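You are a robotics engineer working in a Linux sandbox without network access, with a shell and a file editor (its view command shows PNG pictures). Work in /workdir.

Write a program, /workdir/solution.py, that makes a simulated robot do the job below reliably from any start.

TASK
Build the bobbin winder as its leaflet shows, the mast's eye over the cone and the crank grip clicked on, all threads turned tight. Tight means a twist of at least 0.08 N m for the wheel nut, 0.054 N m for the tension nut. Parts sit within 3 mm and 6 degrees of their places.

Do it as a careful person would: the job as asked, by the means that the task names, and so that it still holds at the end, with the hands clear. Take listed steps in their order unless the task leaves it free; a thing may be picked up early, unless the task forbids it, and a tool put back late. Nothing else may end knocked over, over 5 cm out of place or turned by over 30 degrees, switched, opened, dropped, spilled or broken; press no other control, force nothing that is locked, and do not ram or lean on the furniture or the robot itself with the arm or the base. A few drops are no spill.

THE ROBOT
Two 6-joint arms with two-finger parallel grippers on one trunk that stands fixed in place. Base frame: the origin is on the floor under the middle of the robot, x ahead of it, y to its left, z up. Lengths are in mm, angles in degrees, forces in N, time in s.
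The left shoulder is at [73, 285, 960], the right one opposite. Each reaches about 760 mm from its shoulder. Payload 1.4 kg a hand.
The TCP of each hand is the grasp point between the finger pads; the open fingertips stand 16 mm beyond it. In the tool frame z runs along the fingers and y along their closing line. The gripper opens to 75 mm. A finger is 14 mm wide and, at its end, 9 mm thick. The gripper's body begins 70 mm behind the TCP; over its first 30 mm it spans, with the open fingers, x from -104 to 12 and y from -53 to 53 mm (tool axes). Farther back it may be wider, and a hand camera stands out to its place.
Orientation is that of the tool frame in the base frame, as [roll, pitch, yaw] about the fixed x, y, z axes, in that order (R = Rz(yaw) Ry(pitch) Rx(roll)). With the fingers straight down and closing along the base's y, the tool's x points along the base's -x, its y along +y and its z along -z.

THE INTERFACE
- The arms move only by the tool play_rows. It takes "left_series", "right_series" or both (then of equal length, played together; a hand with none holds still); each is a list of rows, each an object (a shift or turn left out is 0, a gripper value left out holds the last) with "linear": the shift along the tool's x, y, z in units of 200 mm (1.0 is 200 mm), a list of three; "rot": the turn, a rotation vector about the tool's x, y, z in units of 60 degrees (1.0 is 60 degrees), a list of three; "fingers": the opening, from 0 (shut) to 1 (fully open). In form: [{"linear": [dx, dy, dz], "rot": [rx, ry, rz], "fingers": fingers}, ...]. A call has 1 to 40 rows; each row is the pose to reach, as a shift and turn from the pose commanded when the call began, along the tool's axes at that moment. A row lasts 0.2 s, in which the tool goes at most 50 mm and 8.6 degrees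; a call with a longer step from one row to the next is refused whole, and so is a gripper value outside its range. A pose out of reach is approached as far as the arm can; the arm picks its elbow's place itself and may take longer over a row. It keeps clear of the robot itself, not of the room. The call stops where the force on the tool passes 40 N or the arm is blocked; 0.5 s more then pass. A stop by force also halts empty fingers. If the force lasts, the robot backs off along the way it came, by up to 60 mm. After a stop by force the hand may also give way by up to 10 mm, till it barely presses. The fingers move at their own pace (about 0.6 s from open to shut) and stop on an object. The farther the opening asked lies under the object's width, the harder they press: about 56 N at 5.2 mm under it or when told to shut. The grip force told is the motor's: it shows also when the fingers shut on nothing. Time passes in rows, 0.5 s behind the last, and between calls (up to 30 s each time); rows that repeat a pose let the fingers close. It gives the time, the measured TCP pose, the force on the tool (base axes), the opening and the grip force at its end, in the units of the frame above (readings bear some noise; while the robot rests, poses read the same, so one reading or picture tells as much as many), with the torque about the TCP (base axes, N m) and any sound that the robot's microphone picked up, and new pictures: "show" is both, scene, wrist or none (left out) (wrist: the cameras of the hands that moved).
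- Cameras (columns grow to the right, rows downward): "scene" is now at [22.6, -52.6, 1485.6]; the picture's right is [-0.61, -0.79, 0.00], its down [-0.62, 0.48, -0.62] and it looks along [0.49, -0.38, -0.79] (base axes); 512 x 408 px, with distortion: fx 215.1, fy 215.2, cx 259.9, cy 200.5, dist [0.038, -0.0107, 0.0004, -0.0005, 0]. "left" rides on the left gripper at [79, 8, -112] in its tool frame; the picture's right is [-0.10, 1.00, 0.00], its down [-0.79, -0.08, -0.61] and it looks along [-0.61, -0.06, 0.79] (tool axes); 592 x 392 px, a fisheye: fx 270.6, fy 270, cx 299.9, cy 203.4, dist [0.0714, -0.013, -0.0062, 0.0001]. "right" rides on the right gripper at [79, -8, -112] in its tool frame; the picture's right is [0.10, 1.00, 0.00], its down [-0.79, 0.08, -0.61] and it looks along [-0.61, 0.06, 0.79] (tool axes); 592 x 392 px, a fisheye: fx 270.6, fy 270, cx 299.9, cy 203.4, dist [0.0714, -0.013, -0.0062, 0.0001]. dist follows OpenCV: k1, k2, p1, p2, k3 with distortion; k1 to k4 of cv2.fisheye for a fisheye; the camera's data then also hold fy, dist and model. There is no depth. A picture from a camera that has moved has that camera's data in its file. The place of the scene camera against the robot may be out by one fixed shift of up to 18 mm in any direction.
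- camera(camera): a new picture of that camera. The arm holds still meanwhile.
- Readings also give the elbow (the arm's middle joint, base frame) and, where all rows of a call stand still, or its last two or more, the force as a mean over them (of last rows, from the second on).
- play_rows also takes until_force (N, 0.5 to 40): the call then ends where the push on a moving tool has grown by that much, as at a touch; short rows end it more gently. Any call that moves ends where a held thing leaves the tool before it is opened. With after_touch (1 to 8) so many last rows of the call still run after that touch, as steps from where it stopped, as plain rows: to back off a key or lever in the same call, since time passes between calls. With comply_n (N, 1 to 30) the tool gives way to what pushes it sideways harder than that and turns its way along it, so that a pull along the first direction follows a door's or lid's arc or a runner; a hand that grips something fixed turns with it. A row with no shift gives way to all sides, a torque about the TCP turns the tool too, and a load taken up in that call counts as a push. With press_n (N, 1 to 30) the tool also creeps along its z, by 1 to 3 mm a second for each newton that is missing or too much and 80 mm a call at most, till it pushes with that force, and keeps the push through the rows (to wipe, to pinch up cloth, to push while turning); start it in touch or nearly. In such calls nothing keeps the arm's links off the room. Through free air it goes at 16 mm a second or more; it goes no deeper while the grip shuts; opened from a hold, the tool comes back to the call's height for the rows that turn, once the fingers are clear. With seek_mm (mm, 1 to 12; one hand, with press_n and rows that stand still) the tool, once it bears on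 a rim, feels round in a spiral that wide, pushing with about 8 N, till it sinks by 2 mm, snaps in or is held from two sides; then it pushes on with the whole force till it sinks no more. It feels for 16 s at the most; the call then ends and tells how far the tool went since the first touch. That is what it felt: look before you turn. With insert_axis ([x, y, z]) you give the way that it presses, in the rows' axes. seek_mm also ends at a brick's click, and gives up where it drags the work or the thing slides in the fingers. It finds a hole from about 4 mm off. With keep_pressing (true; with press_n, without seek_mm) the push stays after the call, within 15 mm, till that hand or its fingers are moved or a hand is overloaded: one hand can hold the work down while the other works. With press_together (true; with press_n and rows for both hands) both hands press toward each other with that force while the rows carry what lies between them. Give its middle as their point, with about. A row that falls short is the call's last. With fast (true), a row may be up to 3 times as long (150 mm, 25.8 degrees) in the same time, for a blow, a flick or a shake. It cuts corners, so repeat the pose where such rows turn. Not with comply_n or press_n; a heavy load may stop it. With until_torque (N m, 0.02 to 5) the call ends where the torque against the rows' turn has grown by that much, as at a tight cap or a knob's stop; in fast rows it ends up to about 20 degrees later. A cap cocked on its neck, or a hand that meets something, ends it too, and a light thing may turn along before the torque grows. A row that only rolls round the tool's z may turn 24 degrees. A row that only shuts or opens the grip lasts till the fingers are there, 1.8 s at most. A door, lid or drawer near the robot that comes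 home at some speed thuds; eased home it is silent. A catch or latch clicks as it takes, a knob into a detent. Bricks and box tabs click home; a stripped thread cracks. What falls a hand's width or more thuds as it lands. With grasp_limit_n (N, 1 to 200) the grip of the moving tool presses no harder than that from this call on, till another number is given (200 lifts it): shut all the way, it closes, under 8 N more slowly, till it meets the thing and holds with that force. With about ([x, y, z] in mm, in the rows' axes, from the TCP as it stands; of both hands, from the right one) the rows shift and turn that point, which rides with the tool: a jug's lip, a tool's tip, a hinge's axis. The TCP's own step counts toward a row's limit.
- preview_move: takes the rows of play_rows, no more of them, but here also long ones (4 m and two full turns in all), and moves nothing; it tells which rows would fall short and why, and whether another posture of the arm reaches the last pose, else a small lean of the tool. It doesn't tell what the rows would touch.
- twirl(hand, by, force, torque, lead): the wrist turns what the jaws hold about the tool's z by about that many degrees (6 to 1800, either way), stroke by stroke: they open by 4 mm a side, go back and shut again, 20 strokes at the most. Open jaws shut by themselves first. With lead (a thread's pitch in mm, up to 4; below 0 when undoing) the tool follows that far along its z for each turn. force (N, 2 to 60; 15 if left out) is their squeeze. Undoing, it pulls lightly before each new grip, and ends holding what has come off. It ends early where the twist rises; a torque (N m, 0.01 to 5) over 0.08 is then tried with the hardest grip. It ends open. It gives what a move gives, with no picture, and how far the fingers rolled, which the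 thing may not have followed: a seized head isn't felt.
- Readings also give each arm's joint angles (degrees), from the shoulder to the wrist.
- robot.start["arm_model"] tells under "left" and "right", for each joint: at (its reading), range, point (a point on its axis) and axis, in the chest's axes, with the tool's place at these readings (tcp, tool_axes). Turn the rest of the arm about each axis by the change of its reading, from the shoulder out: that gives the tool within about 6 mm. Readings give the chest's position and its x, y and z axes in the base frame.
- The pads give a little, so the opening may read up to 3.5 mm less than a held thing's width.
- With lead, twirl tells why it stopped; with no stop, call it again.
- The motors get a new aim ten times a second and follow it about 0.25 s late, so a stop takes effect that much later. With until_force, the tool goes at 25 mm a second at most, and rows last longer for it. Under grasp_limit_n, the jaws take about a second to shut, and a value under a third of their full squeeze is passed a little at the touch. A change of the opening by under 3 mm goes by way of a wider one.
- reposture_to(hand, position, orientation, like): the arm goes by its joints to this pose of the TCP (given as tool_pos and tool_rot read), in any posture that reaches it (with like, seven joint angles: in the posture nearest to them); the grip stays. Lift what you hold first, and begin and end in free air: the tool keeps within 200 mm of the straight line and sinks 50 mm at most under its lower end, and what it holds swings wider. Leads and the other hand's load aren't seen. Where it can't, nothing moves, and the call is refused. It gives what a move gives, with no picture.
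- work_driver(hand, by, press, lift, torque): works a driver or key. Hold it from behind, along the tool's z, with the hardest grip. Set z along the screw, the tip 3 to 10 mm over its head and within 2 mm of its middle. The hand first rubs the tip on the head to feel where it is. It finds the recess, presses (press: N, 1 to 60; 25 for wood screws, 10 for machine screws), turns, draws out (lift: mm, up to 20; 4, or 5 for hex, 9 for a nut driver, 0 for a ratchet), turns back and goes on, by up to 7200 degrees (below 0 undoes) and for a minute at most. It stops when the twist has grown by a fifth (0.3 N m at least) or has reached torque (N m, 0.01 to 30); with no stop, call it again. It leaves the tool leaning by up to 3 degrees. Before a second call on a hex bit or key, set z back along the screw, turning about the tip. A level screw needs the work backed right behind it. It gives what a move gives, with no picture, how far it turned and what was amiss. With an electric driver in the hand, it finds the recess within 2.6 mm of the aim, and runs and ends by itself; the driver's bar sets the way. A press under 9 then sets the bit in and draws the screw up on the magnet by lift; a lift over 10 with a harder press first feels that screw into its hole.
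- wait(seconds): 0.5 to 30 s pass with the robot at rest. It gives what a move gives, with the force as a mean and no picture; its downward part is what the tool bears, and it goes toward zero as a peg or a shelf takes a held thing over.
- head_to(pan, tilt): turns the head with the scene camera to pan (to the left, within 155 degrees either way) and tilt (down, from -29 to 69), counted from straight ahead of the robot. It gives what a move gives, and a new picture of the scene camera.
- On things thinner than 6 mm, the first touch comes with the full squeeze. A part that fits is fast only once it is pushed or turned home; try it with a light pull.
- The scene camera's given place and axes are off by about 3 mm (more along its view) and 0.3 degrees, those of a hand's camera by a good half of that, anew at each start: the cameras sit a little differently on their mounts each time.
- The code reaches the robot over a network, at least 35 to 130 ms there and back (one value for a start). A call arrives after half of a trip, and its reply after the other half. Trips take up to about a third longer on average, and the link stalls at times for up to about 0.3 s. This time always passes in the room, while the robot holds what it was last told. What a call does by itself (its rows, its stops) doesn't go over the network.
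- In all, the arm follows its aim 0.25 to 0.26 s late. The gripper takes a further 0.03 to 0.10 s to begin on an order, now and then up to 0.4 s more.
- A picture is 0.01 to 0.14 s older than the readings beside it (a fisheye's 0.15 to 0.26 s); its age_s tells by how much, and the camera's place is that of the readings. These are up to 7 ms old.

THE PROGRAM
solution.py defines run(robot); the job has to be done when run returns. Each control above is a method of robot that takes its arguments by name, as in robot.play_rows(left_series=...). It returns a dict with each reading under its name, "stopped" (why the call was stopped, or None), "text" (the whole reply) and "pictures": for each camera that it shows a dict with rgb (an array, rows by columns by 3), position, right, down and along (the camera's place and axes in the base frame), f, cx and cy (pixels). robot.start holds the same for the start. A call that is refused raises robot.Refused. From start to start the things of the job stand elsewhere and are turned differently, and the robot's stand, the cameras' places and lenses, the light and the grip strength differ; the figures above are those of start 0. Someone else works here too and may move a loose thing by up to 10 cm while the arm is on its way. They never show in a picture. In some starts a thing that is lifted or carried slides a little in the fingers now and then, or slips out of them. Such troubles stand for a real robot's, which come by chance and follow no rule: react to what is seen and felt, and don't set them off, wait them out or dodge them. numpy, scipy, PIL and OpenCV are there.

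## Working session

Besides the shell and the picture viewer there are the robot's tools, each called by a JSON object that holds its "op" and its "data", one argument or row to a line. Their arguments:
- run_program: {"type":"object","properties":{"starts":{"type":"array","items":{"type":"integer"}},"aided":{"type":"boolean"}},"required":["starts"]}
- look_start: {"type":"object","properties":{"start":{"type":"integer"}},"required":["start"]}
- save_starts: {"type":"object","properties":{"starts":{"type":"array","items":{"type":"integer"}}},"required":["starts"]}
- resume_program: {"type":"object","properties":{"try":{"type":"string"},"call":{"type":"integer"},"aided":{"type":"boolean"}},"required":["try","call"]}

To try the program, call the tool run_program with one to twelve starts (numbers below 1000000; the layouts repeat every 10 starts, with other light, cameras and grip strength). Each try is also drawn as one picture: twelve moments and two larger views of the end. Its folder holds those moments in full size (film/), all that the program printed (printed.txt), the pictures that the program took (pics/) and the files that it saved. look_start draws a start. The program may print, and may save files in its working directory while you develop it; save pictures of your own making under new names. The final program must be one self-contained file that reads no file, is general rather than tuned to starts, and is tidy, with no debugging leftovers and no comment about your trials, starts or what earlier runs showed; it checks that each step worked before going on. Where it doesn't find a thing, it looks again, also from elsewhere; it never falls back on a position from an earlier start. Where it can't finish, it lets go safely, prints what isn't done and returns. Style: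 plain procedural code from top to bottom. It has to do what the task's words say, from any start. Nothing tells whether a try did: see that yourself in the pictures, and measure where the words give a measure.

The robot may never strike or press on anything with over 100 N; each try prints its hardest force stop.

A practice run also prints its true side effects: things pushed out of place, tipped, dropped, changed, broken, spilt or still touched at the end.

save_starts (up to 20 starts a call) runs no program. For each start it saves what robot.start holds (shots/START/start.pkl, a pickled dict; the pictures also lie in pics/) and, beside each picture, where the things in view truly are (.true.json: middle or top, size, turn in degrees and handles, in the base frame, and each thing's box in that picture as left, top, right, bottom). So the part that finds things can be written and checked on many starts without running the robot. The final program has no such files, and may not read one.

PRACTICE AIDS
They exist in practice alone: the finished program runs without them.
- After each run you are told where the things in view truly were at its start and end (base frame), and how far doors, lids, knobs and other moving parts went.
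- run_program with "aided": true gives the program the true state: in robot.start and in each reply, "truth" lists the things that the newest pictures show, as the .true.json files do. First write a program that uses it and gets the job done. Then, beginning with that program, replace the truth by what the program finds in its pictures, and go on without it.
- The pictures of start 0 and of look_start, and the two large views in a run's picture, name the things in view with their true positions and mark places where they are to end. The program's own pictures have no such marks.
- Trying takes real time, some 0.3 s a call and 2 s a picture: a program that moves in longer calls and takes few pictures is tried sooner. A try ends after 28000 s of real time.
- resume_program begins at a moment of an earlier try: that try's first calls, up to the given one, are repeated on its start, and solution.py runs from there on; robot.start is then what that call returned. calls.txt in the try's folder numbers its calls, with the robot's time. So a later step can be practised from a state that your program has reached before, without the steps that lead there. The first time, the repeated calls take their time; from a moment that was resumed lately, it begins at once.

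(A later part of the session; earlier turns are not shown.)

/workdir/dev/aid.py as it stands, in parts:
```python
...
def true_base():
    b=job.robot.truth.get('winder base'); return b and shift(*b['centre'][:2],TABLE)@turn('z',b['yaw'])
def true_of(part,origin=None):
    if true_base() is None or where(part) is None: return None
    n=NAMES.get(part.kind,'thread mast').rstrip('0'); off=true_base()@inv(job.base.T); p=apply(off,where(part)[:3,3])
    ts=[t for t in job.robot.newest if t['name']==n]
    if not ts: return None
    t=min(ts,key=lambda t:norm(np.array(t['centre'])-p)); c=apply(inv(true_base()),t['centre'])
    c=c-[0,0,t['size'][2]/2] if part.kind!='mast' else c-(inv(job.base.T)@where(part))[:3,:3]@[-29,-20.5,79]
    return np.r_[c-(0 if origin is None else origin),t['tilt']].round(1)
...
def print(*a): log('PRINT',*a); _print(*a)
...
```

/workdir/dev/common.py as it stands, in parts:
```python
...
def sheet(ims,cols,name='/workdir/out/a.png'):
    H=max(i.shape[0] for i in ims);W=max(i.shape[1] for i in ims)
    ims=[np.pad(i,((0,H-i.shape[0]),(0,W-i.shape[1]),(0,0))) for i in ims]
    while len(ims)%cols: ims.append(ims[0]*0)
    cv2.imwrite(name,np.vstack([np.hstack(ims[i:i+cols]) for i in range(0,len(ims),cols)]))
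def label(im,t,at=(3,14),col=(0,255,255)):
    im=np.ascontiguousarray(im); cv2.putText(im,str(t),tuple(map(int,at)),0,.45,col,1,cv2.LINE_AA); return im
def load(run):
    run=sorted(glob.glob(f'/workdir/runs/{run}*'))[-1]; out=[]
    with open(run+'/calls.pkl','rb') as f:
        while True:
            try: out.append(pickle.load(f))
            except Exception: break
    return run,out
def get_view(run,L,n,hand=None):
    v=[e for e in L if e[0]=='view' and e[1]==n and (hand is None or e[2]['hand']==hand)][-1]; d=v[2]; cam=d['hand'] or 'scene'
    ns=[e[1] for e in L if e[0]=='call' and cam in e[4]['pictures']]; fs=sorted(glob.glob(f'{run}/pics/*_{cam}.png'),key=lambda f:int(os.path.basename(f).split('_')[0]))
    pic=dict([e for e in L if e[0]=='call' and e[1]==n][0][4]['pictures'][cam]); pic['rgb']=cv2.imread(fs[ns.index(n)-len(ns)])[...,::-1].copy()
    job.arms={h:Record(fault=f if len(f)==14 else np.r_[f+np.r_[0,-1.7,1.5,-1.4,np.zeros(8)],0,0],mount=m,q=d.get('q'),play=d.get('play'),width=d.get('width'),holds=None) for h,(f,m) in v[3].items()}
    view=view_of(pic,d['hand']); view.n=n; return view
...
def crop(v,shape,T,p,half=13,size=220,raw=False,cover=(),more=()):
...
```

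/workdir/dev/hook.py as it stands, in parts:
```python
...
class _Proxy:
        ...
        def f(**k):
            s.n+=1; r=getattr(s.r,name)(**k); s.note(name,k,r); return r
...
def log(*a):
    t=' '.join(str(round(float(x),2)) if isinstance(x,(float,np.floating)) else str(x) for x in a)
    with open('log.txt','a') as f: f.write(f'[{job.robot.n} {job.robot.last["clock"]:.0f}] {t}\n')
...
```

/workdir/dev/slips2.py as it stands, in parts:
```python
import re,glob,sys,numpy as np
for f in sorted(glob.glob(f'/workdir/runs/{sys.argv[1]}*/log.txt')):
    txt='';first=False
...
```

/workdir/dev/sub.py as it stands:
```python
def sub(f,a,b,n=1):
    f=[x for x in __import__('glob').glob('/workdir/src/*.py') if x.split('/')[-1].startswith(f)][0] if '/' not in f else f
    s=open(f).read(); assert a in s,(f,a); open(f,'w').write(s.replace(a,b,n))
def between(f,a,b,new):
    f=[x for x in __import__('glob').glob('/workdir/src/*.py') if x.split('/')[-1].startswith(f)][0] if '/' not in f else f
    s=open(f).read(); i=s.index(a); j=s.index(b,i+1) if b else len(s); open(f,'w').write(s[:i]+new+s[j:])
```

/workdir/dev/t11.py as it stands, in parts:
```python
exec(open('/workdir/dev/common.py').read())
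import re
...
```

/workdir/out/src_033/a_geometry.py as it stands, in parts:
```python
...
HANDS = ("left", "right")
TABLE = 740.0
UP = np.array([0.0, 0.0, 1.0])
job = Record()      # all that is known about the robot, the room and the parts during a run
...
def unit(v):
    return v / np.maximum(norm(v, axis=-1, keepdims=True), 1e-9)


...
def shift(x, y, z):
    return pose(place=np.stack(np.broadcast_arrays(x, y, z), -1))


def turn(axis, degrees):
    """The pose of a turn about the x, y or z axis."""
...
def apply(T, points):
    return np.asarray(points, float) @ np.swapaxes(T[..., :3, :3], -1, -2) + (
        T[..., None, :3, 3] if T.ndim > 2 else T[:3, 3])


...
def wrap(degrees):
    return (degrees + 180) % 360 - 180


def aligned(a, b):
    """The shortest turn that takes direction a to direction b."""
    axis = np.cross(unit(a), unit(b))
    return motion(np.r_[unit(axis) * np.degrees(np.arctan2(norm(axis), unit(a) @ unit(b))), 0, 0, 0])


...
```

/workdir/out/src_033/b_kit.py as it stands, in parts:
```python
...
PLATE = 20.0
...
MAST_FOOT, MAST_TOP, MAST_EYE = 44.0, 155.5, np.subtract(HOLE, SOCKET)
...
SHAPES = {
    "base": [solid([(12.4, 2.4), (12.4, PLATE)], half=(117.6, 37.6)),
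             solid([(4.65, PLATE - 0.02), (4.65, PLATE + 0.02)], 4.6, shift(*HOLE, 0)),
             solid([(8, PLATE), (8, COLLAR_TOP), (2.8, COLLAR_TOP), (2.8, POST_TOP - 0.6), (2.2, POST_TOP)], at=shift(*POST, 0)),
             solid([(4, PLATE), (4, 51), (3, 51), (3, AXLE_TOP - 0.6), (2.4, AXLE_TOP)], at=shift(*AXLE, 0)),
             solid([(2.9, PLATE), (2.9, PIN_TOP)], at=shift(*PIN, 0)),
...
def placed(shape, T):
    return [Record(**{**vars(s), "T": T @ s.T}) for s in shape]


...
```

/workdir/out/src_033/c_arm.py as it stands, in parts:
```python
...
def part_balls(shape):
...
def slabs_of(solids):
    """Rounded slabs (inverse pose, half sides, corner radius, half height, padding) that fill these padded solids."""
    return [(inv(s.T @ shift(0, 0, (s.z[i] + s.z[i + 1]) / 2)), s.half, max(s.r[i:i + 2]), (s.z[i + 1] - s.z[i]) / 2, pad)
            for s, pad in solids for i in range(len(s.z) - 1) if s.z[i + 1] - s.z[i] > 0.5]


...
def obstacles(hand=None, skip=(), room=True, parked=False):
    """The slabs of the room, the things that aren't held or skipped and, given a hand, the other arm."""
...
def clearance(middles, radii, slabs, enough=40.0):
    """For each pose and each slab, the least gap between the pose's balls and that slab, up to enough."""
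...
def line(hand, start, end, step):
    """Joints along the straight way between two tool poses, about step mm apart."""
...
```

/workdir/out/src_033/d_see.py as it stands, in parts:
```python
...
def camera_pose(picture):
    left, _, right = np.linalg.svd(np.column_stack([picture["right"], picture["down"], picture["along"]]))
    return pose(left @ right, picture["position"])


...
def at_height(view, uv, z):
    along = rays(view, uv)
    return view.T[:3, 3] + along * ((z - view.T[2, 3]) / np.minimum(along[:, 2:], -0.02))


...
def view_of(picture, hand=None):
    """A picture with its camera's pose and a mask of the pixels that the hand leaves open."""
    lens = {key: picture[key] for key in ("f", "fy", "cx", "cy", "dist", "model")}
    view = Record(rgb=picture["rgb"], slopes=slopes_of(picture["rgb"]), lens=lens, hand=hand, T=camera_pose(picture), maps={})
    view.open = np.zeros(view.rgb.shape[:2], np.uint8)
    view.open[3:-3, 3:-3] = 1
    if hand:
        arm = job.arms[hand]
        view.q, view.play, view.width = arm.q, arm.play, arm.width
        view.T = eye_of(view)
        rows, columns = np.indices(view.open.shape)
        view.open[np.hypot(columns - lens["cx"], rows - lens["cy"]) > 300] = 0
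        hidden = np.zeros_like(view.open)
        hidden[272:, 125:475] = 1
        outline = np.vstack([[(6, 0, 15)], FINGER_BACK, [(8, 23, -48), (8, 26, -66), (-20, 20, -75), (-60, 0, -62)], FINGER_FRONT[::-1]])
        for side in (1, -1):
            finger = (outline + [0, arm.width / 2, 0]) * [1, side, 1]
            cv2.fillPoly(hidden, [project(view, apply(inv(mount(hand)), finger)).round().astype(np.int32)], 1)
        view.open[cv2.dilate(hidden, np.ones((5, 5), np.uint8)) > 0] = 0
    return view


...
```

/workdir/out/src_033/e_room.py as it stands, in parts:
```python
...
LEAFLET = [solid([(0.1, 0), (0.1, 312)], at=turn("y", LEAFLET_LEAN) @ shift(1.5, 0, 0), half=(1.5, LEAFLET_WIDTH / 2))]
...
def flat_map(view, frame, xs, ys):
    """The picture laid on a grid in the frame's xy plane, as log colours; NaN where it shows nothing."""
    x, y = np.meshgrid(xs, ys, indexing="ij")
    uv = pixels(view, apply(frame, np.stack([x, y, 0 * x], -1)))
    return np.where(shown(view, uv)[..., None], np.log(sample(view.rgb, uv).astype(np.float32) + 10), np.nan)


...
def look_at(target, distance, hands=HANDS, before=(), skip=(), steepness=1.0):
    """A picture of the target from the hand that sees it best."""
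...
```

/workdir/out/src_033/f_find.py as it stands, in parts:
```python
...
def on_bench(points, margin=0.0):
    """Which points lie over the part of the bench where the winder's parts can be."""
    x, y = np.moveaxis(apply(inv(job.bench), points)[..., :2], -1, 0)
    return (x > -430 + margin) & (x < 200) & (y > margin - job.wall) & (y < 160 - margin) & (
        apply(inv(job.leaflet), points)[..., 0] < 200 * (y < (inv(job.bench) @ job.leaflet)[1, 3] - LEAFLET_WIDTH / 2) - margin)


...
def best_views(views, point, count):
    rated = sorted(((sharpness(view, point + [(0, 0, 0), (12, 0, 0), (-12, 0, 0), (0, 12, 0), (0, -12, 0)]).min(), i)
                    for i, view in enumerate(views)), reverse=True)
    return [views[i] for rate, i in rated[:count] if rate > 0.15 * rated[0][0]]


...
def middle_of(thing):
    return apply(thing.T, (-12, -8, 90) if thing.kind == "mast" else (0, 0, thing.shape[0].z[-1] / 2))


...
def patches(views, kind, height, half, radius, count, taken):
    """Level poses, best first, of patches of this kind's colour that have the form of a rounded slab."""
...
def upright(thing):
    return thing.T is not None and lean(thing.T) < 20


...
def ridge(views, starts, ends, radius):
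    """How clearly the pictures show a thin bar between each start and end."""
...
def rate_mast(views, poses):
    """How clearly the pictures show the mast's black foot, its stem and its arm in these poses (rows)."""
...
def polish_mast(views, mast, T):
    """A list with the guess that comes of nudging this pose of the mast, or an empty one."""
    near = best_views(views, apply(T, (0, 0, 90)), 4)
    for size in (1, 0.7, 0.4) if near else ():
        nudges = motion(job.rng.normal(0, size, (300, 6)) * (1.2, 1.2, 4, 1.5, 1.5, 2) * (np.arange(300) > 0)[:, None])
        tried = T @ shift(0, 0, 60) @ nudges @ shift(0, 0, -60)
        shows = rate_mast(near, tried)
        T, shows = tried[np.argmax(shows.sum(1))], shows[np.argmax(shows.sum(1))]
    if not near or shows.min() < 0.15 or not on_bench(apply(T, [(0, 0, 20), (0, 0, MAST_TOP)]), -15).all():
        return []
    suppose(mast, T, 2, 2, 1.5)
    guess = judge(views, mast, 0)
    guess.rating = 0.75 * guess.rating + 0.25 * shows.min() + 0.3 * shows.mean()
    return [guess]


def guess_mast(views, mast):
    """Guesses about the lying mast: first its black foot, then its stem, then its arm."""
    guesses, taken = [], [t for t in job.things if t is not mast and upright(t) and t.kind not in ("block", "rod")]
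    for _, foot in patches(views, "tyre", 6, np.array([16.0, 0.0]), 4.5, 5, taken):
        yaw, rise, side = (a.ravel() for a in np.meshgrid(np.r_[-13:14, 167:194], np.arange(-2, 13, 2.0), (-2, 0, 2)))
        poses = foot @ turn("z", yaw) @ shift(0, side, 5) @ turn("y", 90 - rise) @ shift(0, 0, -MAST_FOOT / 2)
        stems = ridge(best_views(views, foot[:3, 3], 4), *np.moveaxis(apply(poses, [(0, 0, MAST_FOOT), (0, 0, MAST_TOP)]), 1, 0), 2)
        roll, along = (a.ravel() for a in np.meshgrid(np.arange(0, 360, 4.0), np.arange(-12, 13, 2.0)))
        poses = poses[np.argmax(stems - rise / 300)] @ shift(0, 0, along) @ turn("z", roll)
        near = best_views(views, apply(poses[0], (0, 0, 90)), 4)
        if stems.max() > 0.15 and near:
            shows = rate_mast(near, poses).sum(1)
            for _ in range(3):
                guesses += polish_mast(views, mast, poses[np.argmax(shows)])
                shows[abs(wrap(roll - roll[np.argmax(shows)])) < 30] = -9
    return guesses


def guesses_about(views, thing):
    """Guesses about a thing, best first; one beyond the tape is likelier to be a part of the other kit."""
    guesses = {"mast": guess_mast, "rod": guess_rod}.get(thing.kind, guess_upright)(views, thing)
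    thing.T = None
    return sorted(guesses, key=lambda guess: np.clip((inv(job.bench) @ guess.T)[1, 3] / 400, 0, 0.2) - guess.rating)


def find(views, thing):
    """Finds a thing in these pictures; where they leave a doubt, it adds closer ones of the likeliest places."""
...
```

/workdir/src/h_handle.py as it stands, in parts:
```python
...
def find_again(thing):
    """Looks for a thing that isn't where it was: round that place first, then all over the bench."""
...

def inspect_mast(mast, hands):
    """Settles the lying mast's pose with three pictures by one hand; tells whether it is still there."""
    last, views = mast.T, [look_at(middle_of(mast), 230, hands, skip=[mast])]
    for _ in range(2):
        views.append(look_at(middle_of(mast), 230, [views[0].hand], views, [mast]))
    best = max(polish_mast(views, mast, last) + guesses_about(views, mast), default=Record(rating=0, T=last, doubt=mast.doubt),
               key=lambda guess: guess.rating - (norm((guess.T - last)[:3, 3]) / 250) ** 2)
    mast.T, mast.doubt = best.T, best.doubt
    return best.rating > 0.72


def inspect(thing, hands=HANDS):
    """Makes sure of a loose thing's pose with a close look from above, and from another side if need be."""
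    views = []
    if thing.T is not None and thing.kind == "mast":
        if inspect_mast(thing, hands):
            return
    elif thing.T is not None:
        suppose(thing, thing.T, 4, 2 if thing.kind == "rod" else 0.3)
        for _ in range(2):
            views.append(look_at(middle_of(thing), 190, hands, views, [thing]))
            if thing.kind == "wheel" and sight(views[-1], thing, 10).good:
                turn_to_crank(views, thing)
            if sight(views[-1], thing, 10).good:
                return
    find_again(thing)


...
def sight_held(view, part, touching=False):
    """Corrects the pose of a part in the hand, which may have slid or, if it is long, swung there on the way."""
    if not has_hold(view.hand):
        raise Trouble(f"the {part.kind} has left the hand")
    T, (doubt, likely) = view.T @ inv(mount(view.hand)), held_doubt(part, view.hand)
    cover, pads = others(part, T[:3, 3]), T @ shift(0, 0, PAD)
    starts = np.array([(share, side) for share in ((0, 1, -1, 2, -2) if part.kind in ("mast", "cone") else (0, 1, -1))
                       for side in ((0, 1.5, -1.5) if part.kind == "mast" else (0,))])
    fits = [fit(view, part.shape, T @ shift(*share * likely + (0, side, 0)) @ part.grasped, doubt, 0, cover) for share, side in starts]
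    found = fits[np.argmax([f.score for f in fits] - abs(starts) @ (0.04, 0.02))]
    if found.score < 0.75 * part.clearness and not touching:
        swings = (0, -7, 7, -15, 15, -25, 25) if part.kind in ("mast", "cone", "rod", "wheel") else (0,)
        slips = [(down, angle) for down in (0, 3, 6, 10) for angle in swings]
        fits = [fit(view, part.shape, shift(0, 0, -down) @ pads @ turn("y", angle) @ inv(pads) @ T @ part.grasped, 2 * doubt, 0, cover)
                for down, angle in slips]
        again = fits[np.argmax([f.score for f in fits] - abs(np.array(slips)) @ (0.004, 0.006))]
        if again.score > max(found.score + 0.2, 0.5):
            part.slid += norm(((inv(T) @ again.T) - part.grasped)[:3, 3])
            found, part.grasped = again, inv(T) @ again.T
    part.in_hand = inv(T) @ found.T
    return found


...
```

View /workdir/runs/034_start136/film.png

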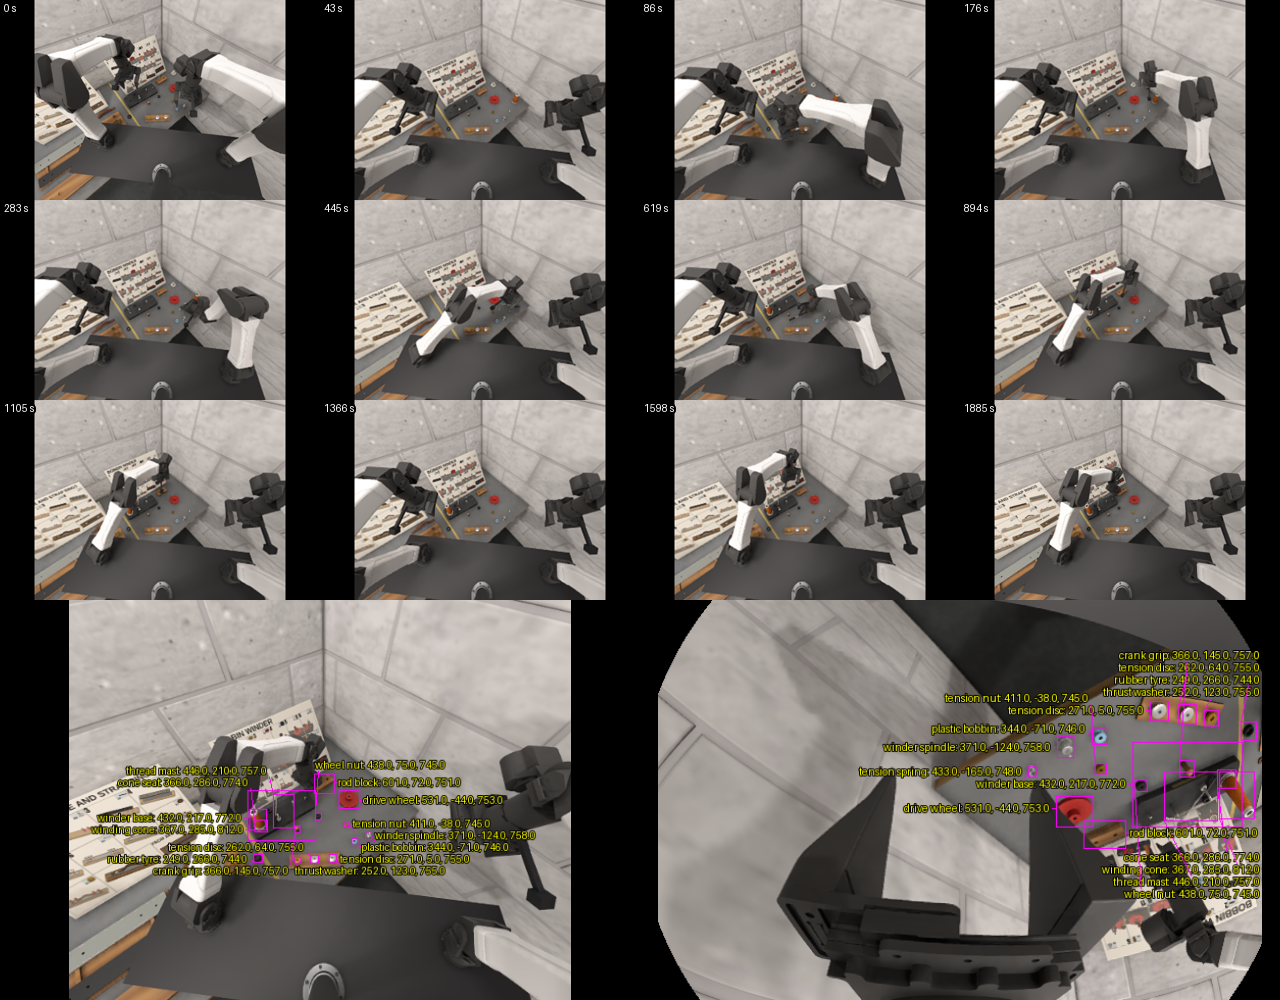

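View /workdir/out/a.png

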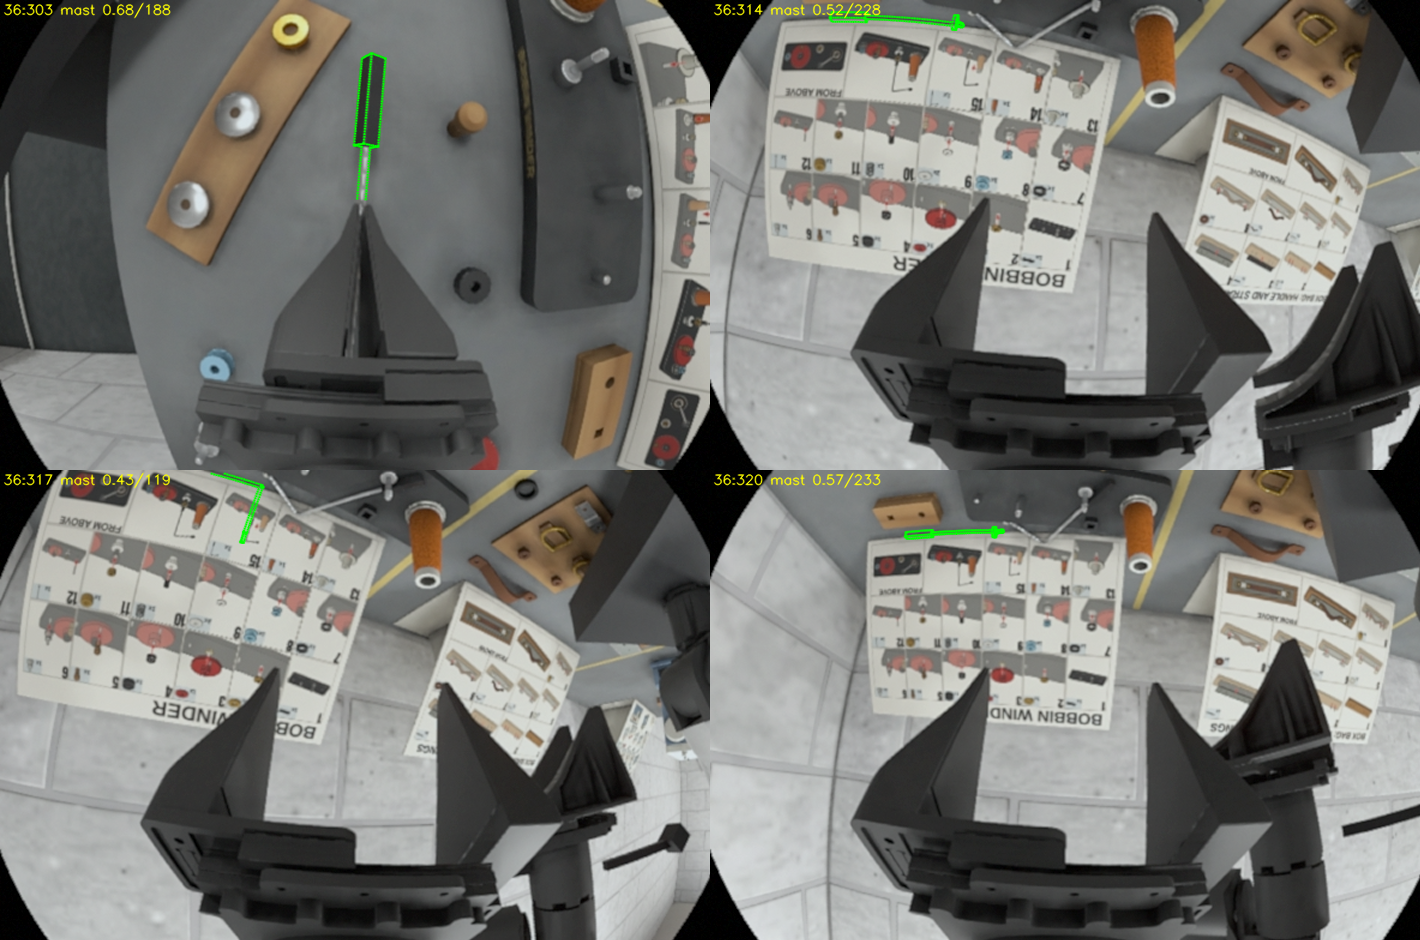

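```bash
cd /workdir; cat dev/slips2.py | head -30; cat > dev/drops.py <<'EOF'
exec(open('/workdir/dev/common.py').read())
import re
for d in sorted(glob.glob('/workdir/runs/0[23]*')):
    if not os.path.exists(d+'/log.txt'): continue
    lines=open(d+'/log.txt').read().split('\n'); kind=None; hits=[]
    for i,l in enumerate(lines):
        m=re.search(r'\] +pick (.*?) (left|right) tilt (\S+)',l)
        if m: kind=m.group(1); tilt=m.group(3); np_=int(l[1:].split()[0])
        if 'PRINT' in l and ('left the tool' in l or 'left the hand' in l): hits.append((int(l[1:].split()[0]),kind,tilt,np_,lines[i-2][:70],re.findall(r'row \d+',l)))
    if not hits: continue
    run,L=load(os.path.basename(d))
    for n,kind,tilt,np_,prev,row in hits:
        c=[e for e in L if e[0]=='call' and e[1]==n][0]; rows=len(c[3].get('left_series') or c[3].get('right_series') or [])
        tr=[(t['centre'],t['tilt']) for e in L if e[0]=='call' and n+2<e[1]<n+60 for t in e[4].get('truth',[]) if t['name']=='thread mast'][:1] if kind=='mast' else ''
        b=[t['centre'] for e in L if e[0]=='call' for t in e[4].get('truth',[]) if t['name']=='winder base'][:1]
        print(os.path.basename(d),n,kind,'tilt',tilt,row,'of',rows,prev[prev.find(']')+1:][:40],tr,b if kind=='mast' else '')
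EOF
python dev/drops.py
```

```text
import re,glob,sys,numpy as np
for f in sorted(glob.glob(f'/workdir/runs/{sys.argv[1]}*/log.txt')):
    txt='';first=False
    for l in open(f):
        m=re.search(r'\]  pick (.*?) (left|right) tilt (-?\d+)',l)
        if m: kind=m[1];first=True
        if ' picked ' in l:
            s=np.array(re.search(r'slip \[(.*?)\]',l)[1].split(),float)
            if np.linalg.norm(s[3:])>3.2 or 'SLID' in l: txt+=f' | {kind} lift {s[3:]}'
        if 'held thing left' in l: txt+=f' | {kind} DROP'
        if ' near ' in l and first:
            first=False
            s=np.array(re.search(r'slip \[(.*?)\]',l)[1].split(),float); v=[np.array(x.split(),float) for x in re.findall(r'\[([-\d. e]+)\]',l)[1:]]
            e=(v[1][:3]-v[0]).round(1) if len(v)>2 else np.zeros(3)
            if np.linalg.norm(s)>3.2 or 'SLID' in l or np.linalg.norm(e)>4: txt+=f' | {kind} {s} e{e}'
    print(f.split('/')[-2][-3:],re.sub(r'\s+',' ',txt))
025_start78 1415 mast tilt -32 [] of 0    in? False [ -4.  -12.2 -31.1] [([473.0, 102.0, 825.0], 1)] [[523.0, 51.0, 772.0]]
027_start85 745 cone tilt 50 [] of 0    see cone pick 0.65 0.77 [-0.8 -0.5 -0  
028_start94 406 disc tilt 15 ['row 7'] of 7    see disc pick 0.41 0.28 [0.3 0.8 0.9]  
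028_start95 87 washer tilt 20 ['row 7'] of 7    see washer pick 0.73 0.72 [-1.1  1.    
028_start96 695 cone tilt 60 ['row 12'] of 26    takeover moved [ 0.1 -0.  -0.1  0.4 -  
028_start96 918 mast tilt 43 ['row 13'] of 22    takeover moved [-0.1  0.1 -0.1  0.4   [([653.0, -62.0, 747.0], 92)] [[432.0, 217.0, 772.0]]
028_start96 1040 mast tilt 43 ['row 11'] of 24   work yaw 180.0 stroke 0.0 tilt -50 [([556.0, 36.0, 747.0], 92)] [[432.0, 217.0, 772.0]]
031_start120 114 wheel tilt 46 ['row 7'] of 7    see wheel pick 0.37 0.71 [ 0.3 -1.3 -  
031_start120 683 mast tilt -32 ['row 9'] of 10    near [-0.3  2.4 15. ] true [-1.   3.4 [([681.0, -77.0, 747.0], 92)] [[572.0, -241.0, 772.0]]
031_start126 728 mast tilt 44 ['row 8'] of 17   picked w 2.5 sc 0.46 slip [ 0.2  0.7 - [([580.0, -59.0, 748.0], 92)] [[432.0, 217.0, 772.0]]
031_start126 787 mast tilt -21 ['row 15'] of 30   work yaw 0.0 stroke 0.0 tilt 71 [([534.0, 60.0, 748.0], 92)] [[432.0, 217.0, 772.0]]
031_start126 836 mast tilt 28 [] of 0    see mast pick 0.7 0.81 [-0.1 -2.1  0. [([526.0, 39.0, 748.0], 92)] [[432.0, 217.0, 772.0]]
031_start127 246 spindle tilt 20 ['row 9'] of 16   work yaw -80.0 stroke 0.0 tilt 19  
031_start129 857 mast tilt -24 [] of 0    in? False [ -4.9  11.9 -39.6] [([574.0, 153.0, 824.0], 2)] [[563.0, 168.0, 772.0]]
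034_start136 305 mast tilt -32 ['row 23'] of 31   work yaw 0.0 stroke 0.0 tilt 60 [([446.0, 210.0, 757.0], 93)] [[432.0, 217.0, 772.0]]
```

```bash
cd /workdir; cat dev/mastset.py | head -40; cat > /tmp/e4.py <<'EOF'
exec(open('dev/sub.py').read())
between('f','def guess_mast(views, mast):','def guesses_about','''def guess_arm(views, mast, stem, reach):
    """Guesses about a mast whose stem lies along the z axis of this pose, shifted by up to reach."""
    roll, along = (a.ravel() for a in np.meshgrid(np.arange(0, 360, 4.0), np.arange(-reach, reach + 1, 2.0)))
    poses, near, guesses = stem @ shift(0, 0, along) @ turn("z", roll), best_views(views, apply(stem, (0, 0, 90)), 4), []
    shows = rate_mast(near, poses).sum(1) if near else None
    for _ in range(3) if near else ():
        guesses += polish_mast(views, mast, poses[np.argmax(shows)])
        shows[abs(wrap(roll - roll[np.argmax(shows)])) < 30] = -9
    return guesses


def thin_lines(view):
    """The strengths and ends of the clearest thin grey lines in a picture, as if they lay on the base's plate."""
    grid, lines = np.arange(-225, 226, 1.5), []
    frame = shift(*at_height(view, [(view.lens["cx"], 100)], TABLE)[0]) @ shift(0, 0, PLATE)
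    colours = flat_map(view, frame, grid, grid)
    colours[~on_bench(apply(frame, np.stack(np.meshgrid(grid, grid, [0], indexing="ij"), -1)[:, :, 0]), 8)] = np.nan
    for yaw in range(0, 180, 2):
        turned = cv2.warpAffine(colours, cv2.getRotationMatrix2D((150, 150), -yaw, 1), (301, 301), borderValue=(np.nan,) * 3)
        left, right = (turned - np.roll(turned, side, 1) for side in (3, -3))
        contrast = np.minimum(abs(left.mean(2)), abs(right.mean(2))) * (left.mean(2) * right.mean(2) > 0) - np.ptp(left + right, axis=2) / 2
        strength = cv2.blur(np.clip(np.nan_to_num(contrast), 0, 0.3), (1, 53))
        i, j = np.unravel_index(np.argmax(strength), strength.shape)
        lines.append((strength[i, j], apply(frame @ turn("z", yaw), [(grid[i] + end, grid[j], 0) for end in (-40, 40)])))
    return [line for k, line in enumerate(lines) if line[0] >= max(lines[(k + near) % 90][0] for near in range(-5, 6))]


def guess_by_wire(views, mast):
    """Guesses about a mast whose foot doesn't show, as on the dark base: a picture gives its stem's line, the others its height."""
    for view in views:
        view.lines = view.lines or thin_lines(view)
    heights, stems = np.stack(np.meshgrid(*[np.arange(2, 70, 2.0)] * 2), -1).reshape(-1, 2, 1), []
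    for _, ends, view in sorted([(*line, view) for view in views for line in view.lines], key=lambda line: -line[0])[:12]:
        up = view.T[:3, 3] - ends
        low, high = np.moveaxis(ends + up / up[:, 2:] * (heights - PLATE), 1, 0)
        shows = ridge(best_views(views, ends.mean(0), 4), low, high, 2) - heights.sum(1)[:, 0] / 2000
        stems.append((shows.max(), (low + high)[np.argmax(shows)] / 2, unit(high - low)[np.argmax(shows)]))
    guesses, tried = [], []
    for _, middle, way in sorted(stems, key=lambda stem: -stem[0]):
        if len(tried) < 2 and all(norm(np.cross(middle - known, way)) > 8 for known in tried):
            tried.append(middle)
            for sign in (1, -1):
                guesses += guess_arm(views, mast, shift(*middle) @ aligned(UP, sign * way) @ shift(0, 0, -100), 30)
    return guesses


def guess_mast(views, mast):
    """Guesses about the lying mast: first its black foot, then its stem, then its arm."""
    guesses, taken = [], [t for t in job.things if t is not mast and upright(t) and t.kind not in ("block", "rod")]
    for _, foot in patches(views, "tyre", 6, np.array([16.0, 0.0]), 4.5, 5, taken):
        yaw, rise, side = (a.ravel() for a in np.meshgrid(np.r_[-13:14, 167:194], np.arange(-2, 13, 2.0), (-2, 0, 2)))
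        poses = foot @ turn("z", yaw) @ shift(0, side, 5) @ turn("y", 90 - rise) @ shift(0, 0, -MAST_FOOT / 2)
        stems = ridge(best_views(views, foot[:3, 3], 4), *np.moveaxis(apply(poses, [(0, 0, MAST_FOOT), (0, 0, MAST_TOP)]), 1, 0), 2)
        if stems.max() > 0.15:
            guesses += guess_arm(views, mast, poses[np.argmax(stems - rise / 300)], 12)
    return guesses + (guess_by_wire(views, mast) if all(guess.rating < 0.9 for guess in guesses) else [])


''')
sub('d','T=camera_pose(picture), maps={})','T=camera_pose(picture), maps={}, lines=None)')
sub('h','''    last, views = mast.T, [look_at(middle_of(mast), 230, hands, skip=[mast])]
    for _ in range(2):
        views.append(look_at(middle_of(mast), 230, [views[0].hand], views, [mast]))''','''    last, spot, views = mast.T, np.r_[middle_of(mast)[:2], TABLE + 8], []
    for _ in range(3):
        views.append(look_at(spot, 230, [views[0].hand] if views else hands, views, [mast]))''')
EOF
python /tmp/e4.py
cat > dev/t12.py <<'EOF'
exec(open('/workdir/dev/common.py').read())
def state(run,n):
    ck=sorted([f for f in glob.glob(run+'/ckpt*') if int(f.split('_')[-1][:-4])<=n],key=lambda f:int(f.split('_')[-1][:-4]))[-1]
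    st,truth=pickle.load(open(ck,'rb')); vars(job).update(st); job.rng=np.random.default_rng(0)
    for t in job.things: t.shape=SHAPES[t.kind]
    return truth
ims=[]
if __name__=='__main__':
  for arg in sys.argv[1:]:
    r,a,b=arg.split(':'); a,b=int(a),int(b); run,L=load(r); state(run,a); arms=job.arms
    views=[get_view(run,L,e[1]) for e in L if e[0]=='view' and a<=e[1]<=b and e[2]['hand']]; mast=[t for t in job.things if t.kind=='mast'][0]; mast.T=None
    t0=time.process_time(); _g=guess_by_wire; tag={}
    def guess_by_wire(v,m):
        g=_g(v,m)
        for x in g: x.wire=True
        return g
    G=guesses_about(views,mast); guess_by_wire=_g
    print(arg,len(views),'cpu',round(time.process_time()-t0,1))
    for g in G[:4]: print('  ',round(g.rating,2),'wire' if hasattr(g,'wire') else 'foot',apply(g.T,[(0,0,0),(0,0,MAST_TOP),(*MAST_EYE,MAST_TOP)]).round(0).tolist())
    if G:
        for v in best_views(views,apply(G[0].T,(0,0,90)),2): ims.append(label(crop(v,SHAPES['mast'],G[0].T,(-10,-10,90),130,360),f'{r[-3:]}:{v.n} {G[0].rating:.2f}'))
  sheet(ims,4)
EOF
python dev/t12.py 034_start136:312:320 034_start136:335:343 034_start136:356:367 034_start136:386:413 034_start136:420:440 034_start136:608:616
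```

```text
exec(open('/workdir/dev/common.py').read())
RUNS=['028_start90','028_start91','028_start92','028_start93','028_start94','027_start85','028_start96','028_start97','028_start98','028_start99']
INSP={'028_start96':756,'028_start99':789,'028_start93':745,'028_start90':634}
def mast_state(r,tag='cone'):
    run=f'/workdir/runs/{r}'; n=int([l for l in open(run+'/log.txt') if 'CHECKPOINT '+tag in l][-1].split()[0][1:])
    st,_=pickle.load(open(f'{run}/ckpt_{n}.pkl','rb')); vars(job).clear(); vars(job).update(st)
    for t in job.things: t.shape=SHAPES[t.kind]; t.missed=[]; t.turning=None
    job.attempt=0; m=first('mast')
    if r in INSP:
        f=f'/workdir/out/insp_{r}.pkl'
        if not os.path.exists(f):
            _,L=load(r); pickle.dump([e for e in L if e[0]=='fit' and e[1]==INSP[r] and e[2]=='mast'][0][3],open(f,'wb'))
        m.T=pickle.load(open(f,'rb'))
    return m
def tl(T): return int(round((180-lean(T))*np.sign(-T[2,0])))
def incl(T): return np.degrees(np.arcsin(T[...,2,1]))
def topview(sc=.5,extra=()):
    im=np.full((440,560,3),255,np.uint8); f=lambda p:np.stack([(350-np.asarray(p)[...,1])*sc,(860-np.asarray(p)[...,0])*sc],-1).astype(np.int32)
    cv2.polylines(im,[f(apply(job.bench,[(-430,0,0),(200,0,0)])),],False,(0,200,230),2); cv2.polylines(im,[f(apply(job.bench,[(-430,-job.wall,0),(200,-job.wall,0)]))],False,(0,0,0),2)
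    cv2.polylines(im,[f(apply(job.leaflet,[(0,-208,0),(0,208,0)]))],False,(200,0,0),2)
    for h in HANDS: cv2.circle(im,tuple(map(int,f(shoulder(h)))),10,(0,0,0),1)
    for t in job.things:
        if t.T is None: continue
        if t.kind in ('base','board','block'):
            a,b=t.shape[0].half+t.shape[0].r[0]; cv2.polylines(im,[f(apply(t.T,[(a,b,0),(-a,b,0),(-a,-b,0),(a,-b,0)]))],True,(90,90,90),1)
        elif t.kind=='mast':
            for T,c in [(t.T,(0,0,255)),(job.base.T@shift(*SOCKET,6),(0,150,0))]+[(e,(255,0,255)) for e in extra]: cv2.polylines(im,[f(apply(T,[(0,0,0),(0,0,MAST_TOP),(*MAST_EYE,MAST_TOP)]))],False,c,2)
        else: cv2.circle(im,tuple(map(int,f(t.T[:3,3]))),int(t.shape[0].r.max()*sc)+1,(0,120,255),1)
    return im
if __name__=='__main__':
  ims=[]
  for r in RUNS:
    mast=mast_state(r); ims.append(label(topview(),r,col=(0,0,0))); txt=''
    for h in HANDS:
        g,c=rate_taking(h,mast,mast.T)
        if len(g):
            T=tools_for(mast,mast.T,g); i=abs(incl(T))
            for lim in (12,25,90):
                k=np.flatnonzero(i<lim)[:1]
                txt+=f' {h[0]}<{lim}:'+(f'{c[k[0]]:.0f} {apply(g[k[0]],(0,0,PAD)).round(0)} t{tl(T[k[0]])} i{i[k[0]]:.0f}' if len(k) else '-')
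034_start136:312:320 3 cpu 16.1
   1.03 wire [[368.0, 224.0, 775.0], [519.0, 258.0, 758.0], [532.0, 194.0, 744.0]]
   0.87 wire [[337.0, 215.0, 782.0], [487.0, 252.0, 760.0], [469.0, 313.0, 740.0]]
   0.83 wire [[347.0, 217.0, 773.0], [496.0, 259.0, 755.0], [515.0, 198.0, 776.0]]
   0.8 foot [[667.0, 86.0, 746.0], [562.0, 201.0, 742.0], [527.0, 171.0, 790.0]]
034_start136:335:343 3 cpu 13.1
   0.66 wire [[439.0, 299.0, 764.0], [536.0, 179.0, 784.0], [501.0, 160.0, 838.0]]
   0.63 wire [[438.0, 297.0, 767.0], [539.0, 180.0, 784.0], [533.0, 185.0, 851.0]]
   0.62 wire [[447.0, 287.0, 768.0], [546.0, 168.0, 785.0], [592.0, 202.0, 749.0]]
   0.56 wire [[587.0, 117.0, 795.0], [490.0, 237.0, 772.0], [442.0, 203.0, 803.0]]
034_start136:356:367 4 cpu 16.4
   0.72 wire [[370.0, 286.0, 740.0], [516.0, 239.0, 767.0], [493.0, 185.0, 799.0]]
   0.7 wire [[366.0, 286.0, 740.0], [510.0, 236.0, 769.0], [535.0, 290.0, 739.0]]
   0.64 wire [[455.0, 277.0, 755.0], [552.0, 155.0, 766.0], [506.0, 123.0, 803.0]]
   0.62 foot [[429.0, 310.0, 743.0], [489.0, 171.0, 779.0], [548.0, 190.0, 755.0]]
034_start136:386:413 8 cpu 28.9
   0.74 wire [[374.0, 223.0, 783.0], [522.0, 259.0, 752.0], [536.0, 194.0, 743.0]]
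   0.64 foot [[557.0, -282.0, 747.0], [671.0, -177.0, 743.0], [636.0, -137.0, 783.0]]
   0.8 wire [[146.0, 220.0, 745.0], [256.0, 330.0, 742.0], [287.0, 300.0, 793.0]]
   0.63 foot [[561.0, -277.0, 742.0], [680.0, -177.0, 744.0], [638.0, -127.0, 759.0]]
034_start136:420:440 5 cpu 18.7
   0.74 wire [[723.0, 36.0, 742.0], [612.0, 145.0, 743.0], [577.0, 108.0, 787.0]]
   0.7 wire [[712.0, 47.0, 742.0], [601.0, 156.0, 743.0], [625.0, 179.0, 801.0]]
   0.68 wire [[592.0, 169.0, 741.0], [698.0, 55.0, 745.0], [660.0, 21.0, 788.0]]
   0.64 wire [[581.0, 176.0, 746.0], [694.0, 69.0, 742.0], [648.0, 20.0, 746.0]]
034_start136:608:616 3 cpu 13.5
   0.79 wire [[368.0, 222.0, 774.0], [518.0, 259.0, 754.0], [532.0, 194.0, 744.0]]
   0.66 wire [[375.0, 224.0, 773.0], [525.0, 261.0, 752.0], [510.0, 326.0, 756.0]]
   0.61 foot [[822.0, 58.0, 743.0], [673.0, 91.0, 772.0], [685.0, 156.0, 762.0]]
   0.54 foot [[812.0, 58.0, 746.0], [664.0, 95.0, 773.0], [674.0, 87.0, 839.0]]
```

View /workdir/out/a.png

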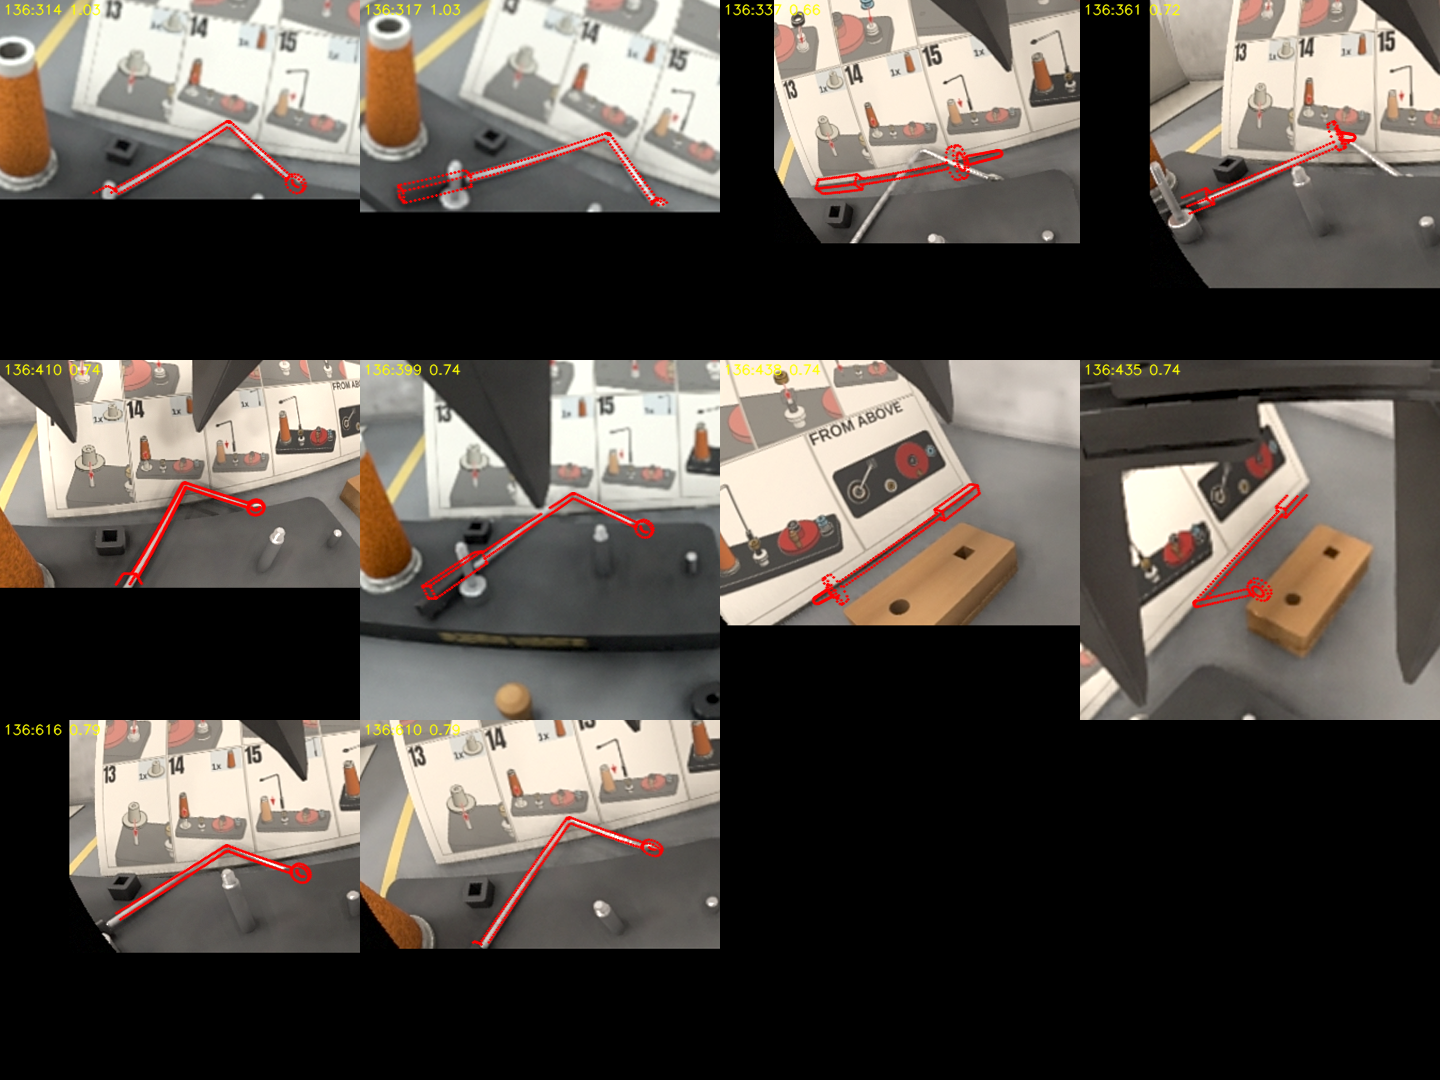

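```bash
cd /workdir; cat > /tmp/e5.py <<'EOF'
exec(open('dev/sub.py').read())
sub('f','''    guess.rating = 0.75 * guess.rating + 0.25 * shows.min() + 0.3 * shows.mean()
''','''    solids = obstacles(skip=[mast], room=False) + slabs_of([(placed(LEAFLET, job.leaflet)[0], 9.0)])
    sunk = -clearance(part_balls(placed(mast.shape, guess.T))[:, None, :3], np.zeros(1), solids).min(-1)
    guess.rating = 0.75 * guess.rating + 0.25 * shows.min() + 0.3 * shows.mean() - 0.5 * np.clip(sunk / 5, 0, 1).mean()
''')
sub('f','if all(guess.rating < 0.9 for guess in guesses) else []','if job.attempt and all(guess.rating < 0.9 for guess in guesses) else []')
sub('f','np.arange(-reach, reach + 1, 2.0)))','np.linspace(-reach, reach, 13)))')
between('h','def inspect_mast(mast, hands):','def inspect(thing','''def inspect_mast(mast, hands):
    """Settles the lying mast's pose with three pictures by one hand, and anew if it lies elsewhere; tells whether it showed."""
    for _ in range(3):
        last, spot, views = mast.T, np.r_[middle_of(mast)[:2], TABLE + 8], []
        for _ in range(3):
            views.append(look_at(spot, 230, [views[0].hand] if views else hands, views, [mast]))
        best = max(polish_mast(views, mast, last) + guesses_about(views, mast), default=Record(rating=0, T=last, doubt=mast.doubt),
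                   key=lambda guess: guess.rating - min(norm((guess.T - last)[:3, 3]) / 250, 0.5) ** 2)
        mast.T, mast.doubt, hands = best.T, best.doubt, HANDS
        if best.rating < 0.65 or norm((middle_of(mast) - spot)[:2]) < 30:
            return best.rating > 0.72
    return False


''')
sub('h','''    if thing.T is not None and thing.kind == "mast":
        if inspect_mast(thing, hands):
            return
    elif thing.T is not None:
''','''    if thing.kind == "mast":
        if thing.T is not None and inspect_mast(thing, hands):
            return
        find_again(thing)
        found = thing.T
        thing.T = thing.T if inspect_mast(thing, HANDS) else found
        return
    if thing.T is not None:
''')
sub('/workdir/dev/t12.py',"job.rng=np.random.default_rng(0)","job.rng=np.random.default_rng(0); job.attempt=1")
EOF
python /tmp/e5.py; sed -n '/^def inspect(/,/^def anchor/p' src/h_handle.py; python dev/t12.py 034_start136:312:320 034_start136:335:343 034_start136:356:367 034_start136:386:413 034_start136:420:440 034_start136:608:616; grep -E "inspect mast|find mast|PRINT" runs/031_start120/log.txt | sed -n 1,14p | cut -c1-120
```

```text
def inspect(thing, hands=HANDS):
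    """Makes sure of a loose thing's pose with a close look from above, and from another side if need be."""
    views = []
    if thing.kind == "mast":
        if thing.T is not None and inspect_mast(thing, hands):
            return
        find_again(thing)
        found = thing.T
        thing.T = thing.T if inspect_mast(thing, HANDS) else found
        return
    if thing.T is not None:
        suppose(thing, thing.T, 4, 2 if thing.kind == "rod" else 0.3)
        for _ in range(2):
            views.append(look_at(middle_of(thing), 190, hands, views, [thing]))
            if thing.kind == "wheel" and sight(views[-1], thing, 10).good:
                turn_to_crank(views, thing)
            if sight(views[-1], thing, 10).good:
                return
    find_again(thing)


def anchor(view, keep=True, usual=np.eye(4)):
034_start136:312:320 3 cpu 15.8
   0.96 wire [[364.0, 223.0, 775.0], [514.0, 258.0, 757.0], [529.0, 193.0, 752.0]]
   0.82 wire [[345.0, 214.0, 781.0], [492.0, 257.0, 755.0], [513.0, 197.0, 778.0]]
   0.78 foot [[667.0, 86.0, 746.0], [562.0, 201.0, 742.0], [527.0, 171.0, 790.0]]
   0.74 wire [[337.0, 215.0, 781.0], [487.0, 252.0, 760.0], [469.0, 313.0, 740.0]]
034_start136:335:343 3 cpu 13.1
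   0.87 wire [[438.0, 299.0, 765.0], [538.0, 181.0, 781.0], [504.0, 159.0, 835.0]]
   0.61 wire [[593.0, 117.0, 790.0], [491.0, 234.0, 775.0], [492.0, 242.0, 842.0]]
   0.56 wire [[442.0, 292.0, 767.0], [542.0, 174.0, 785.0], [591.0, 211.0, 759.0]]
   0.55 wire [[589.0, 118.0, 792.0], [488.0, 236.0, 777.0], [441.0, 199.0, 808.0]]
034_start136:356:367 4 cpu 16.3
   0.59 wire [[372.0, 288.0, 741.0], [518.0, 239.0, 763.0], [495.0, 186.0, 797.0]]
   0.57 foot [[429.0, 310.0, 743.0], [489.0, 171.0, 779.0], [548.0, 190.0, 755.0]]
   0.55 wire [[597.0, 109.0, 766.0], [494.0, 225.0, 762.0], [497.0, 230.0, 829.0]]
   0.54 wire [[359.0, 292.0, 738.0], [505.0, 244.0, 762.0], [528.0, 302.0, 737.0]]
034_start136:386:413 8 cpu 28.5
   0.68 wire [[374.0, 223.0, 783.0], [522.0, 259.0, 752.0], [536.0, 194.0, 743.0]]
   0.64 foot [[557.0, -282.0, 747.0], [671.0, -177.0, 743.0], [636.0, -137.0, 783.0]]
   0.79 wire [[146.0, 220.0, 744.0], [256.0, 330.0, 743.0], [287.0, 299.0, 794.0]]
   0.63 foot [[561.0, -277.0, 742.0], [680.0, -177.0, 744.0], [638.0, -127.0, 759.0]]
034_start136:420:440 5 cpu 18.2
   0.77 wire [[707.0, 51.0, 742.0], [595.0, 159.0, 745.0], [560.0, 122.0, 788.0]]
   0.68 wire [[584.0, 173.0, 745.0], [697.0, 66.0, 741.0], [663.0, 28.0, 785.0]]
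   0.63 wire [[583.0, 175.0, 744.0], [694.0, 66.0, 743.0], [647.0, 18.0, 743.0]]
   0.59 foot [[761.0, 67.0, 748.0], [915.0, 81.0, 741.0], [916.0, 102.0, 805.0]]
034_start136:608:616 3 cpu 13.0
   0.71 wire [[369.0, 224.0, 774.0], [519.0, 260.0, 753.0], [533.0, 195.0, 742.0]]
   0.61 wire [[375.0, 224.0, 773.0], [525.0, 261.0, 752.0], [510.0, 326.0, 756.0]]
   0.52 foot [[822.0, 58.0, 743.0], [673.0, 91.0, 772.0], [685.0, 156.0, 762.0]]
   0.51 foot [[919.0, 74.0, 744.0], [766.0, 51.0, 753.0], [755.0, 117.0, 743.0]]
[72 200]  find mast True 11 [-2.4  1.7  3.7 92. ]
[114 295] PRINT Trying the wheel again: the right arm was stopped: stopped in row 7 (right hand): the held thing left th
[640 1396]  inspect mast True [-1.3  1.8 -1.7 92. ]
[667 1473]  inspect mast True [ 2.2  2.2 -1.5 92. ]
[683 1524] PRINT Trying the mast again: the right arm was stopped: stopped in row 9 (right hand): the held thing left th
[713 1606]  find mast True 5 [-5.6  2.7  2.  92. ]
[725 1633]  inspect mast True [-6.  -1.4  1.7 92. ]
[725 1633] PRINT Trying the mast again: no hand can bring the mast to its place
[740 1665]  inspect mast True [-4.8 -0.7  1.2 92. ]
[740 1665] PRINT Trying the mast again: no hand can bring the mast to its place
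[755 1699]  inspect mast True [-2.4 -1.   0.1 92. ]
[755 1699] PRINT Trying the mast again: no hand can bring the mast to its place
[770 1734]  inspect mast True [-1.7 -2.6  0.7 92. ]
[770 1734] PRINT Trying the mast again: no hand can bring the mast to its place
```

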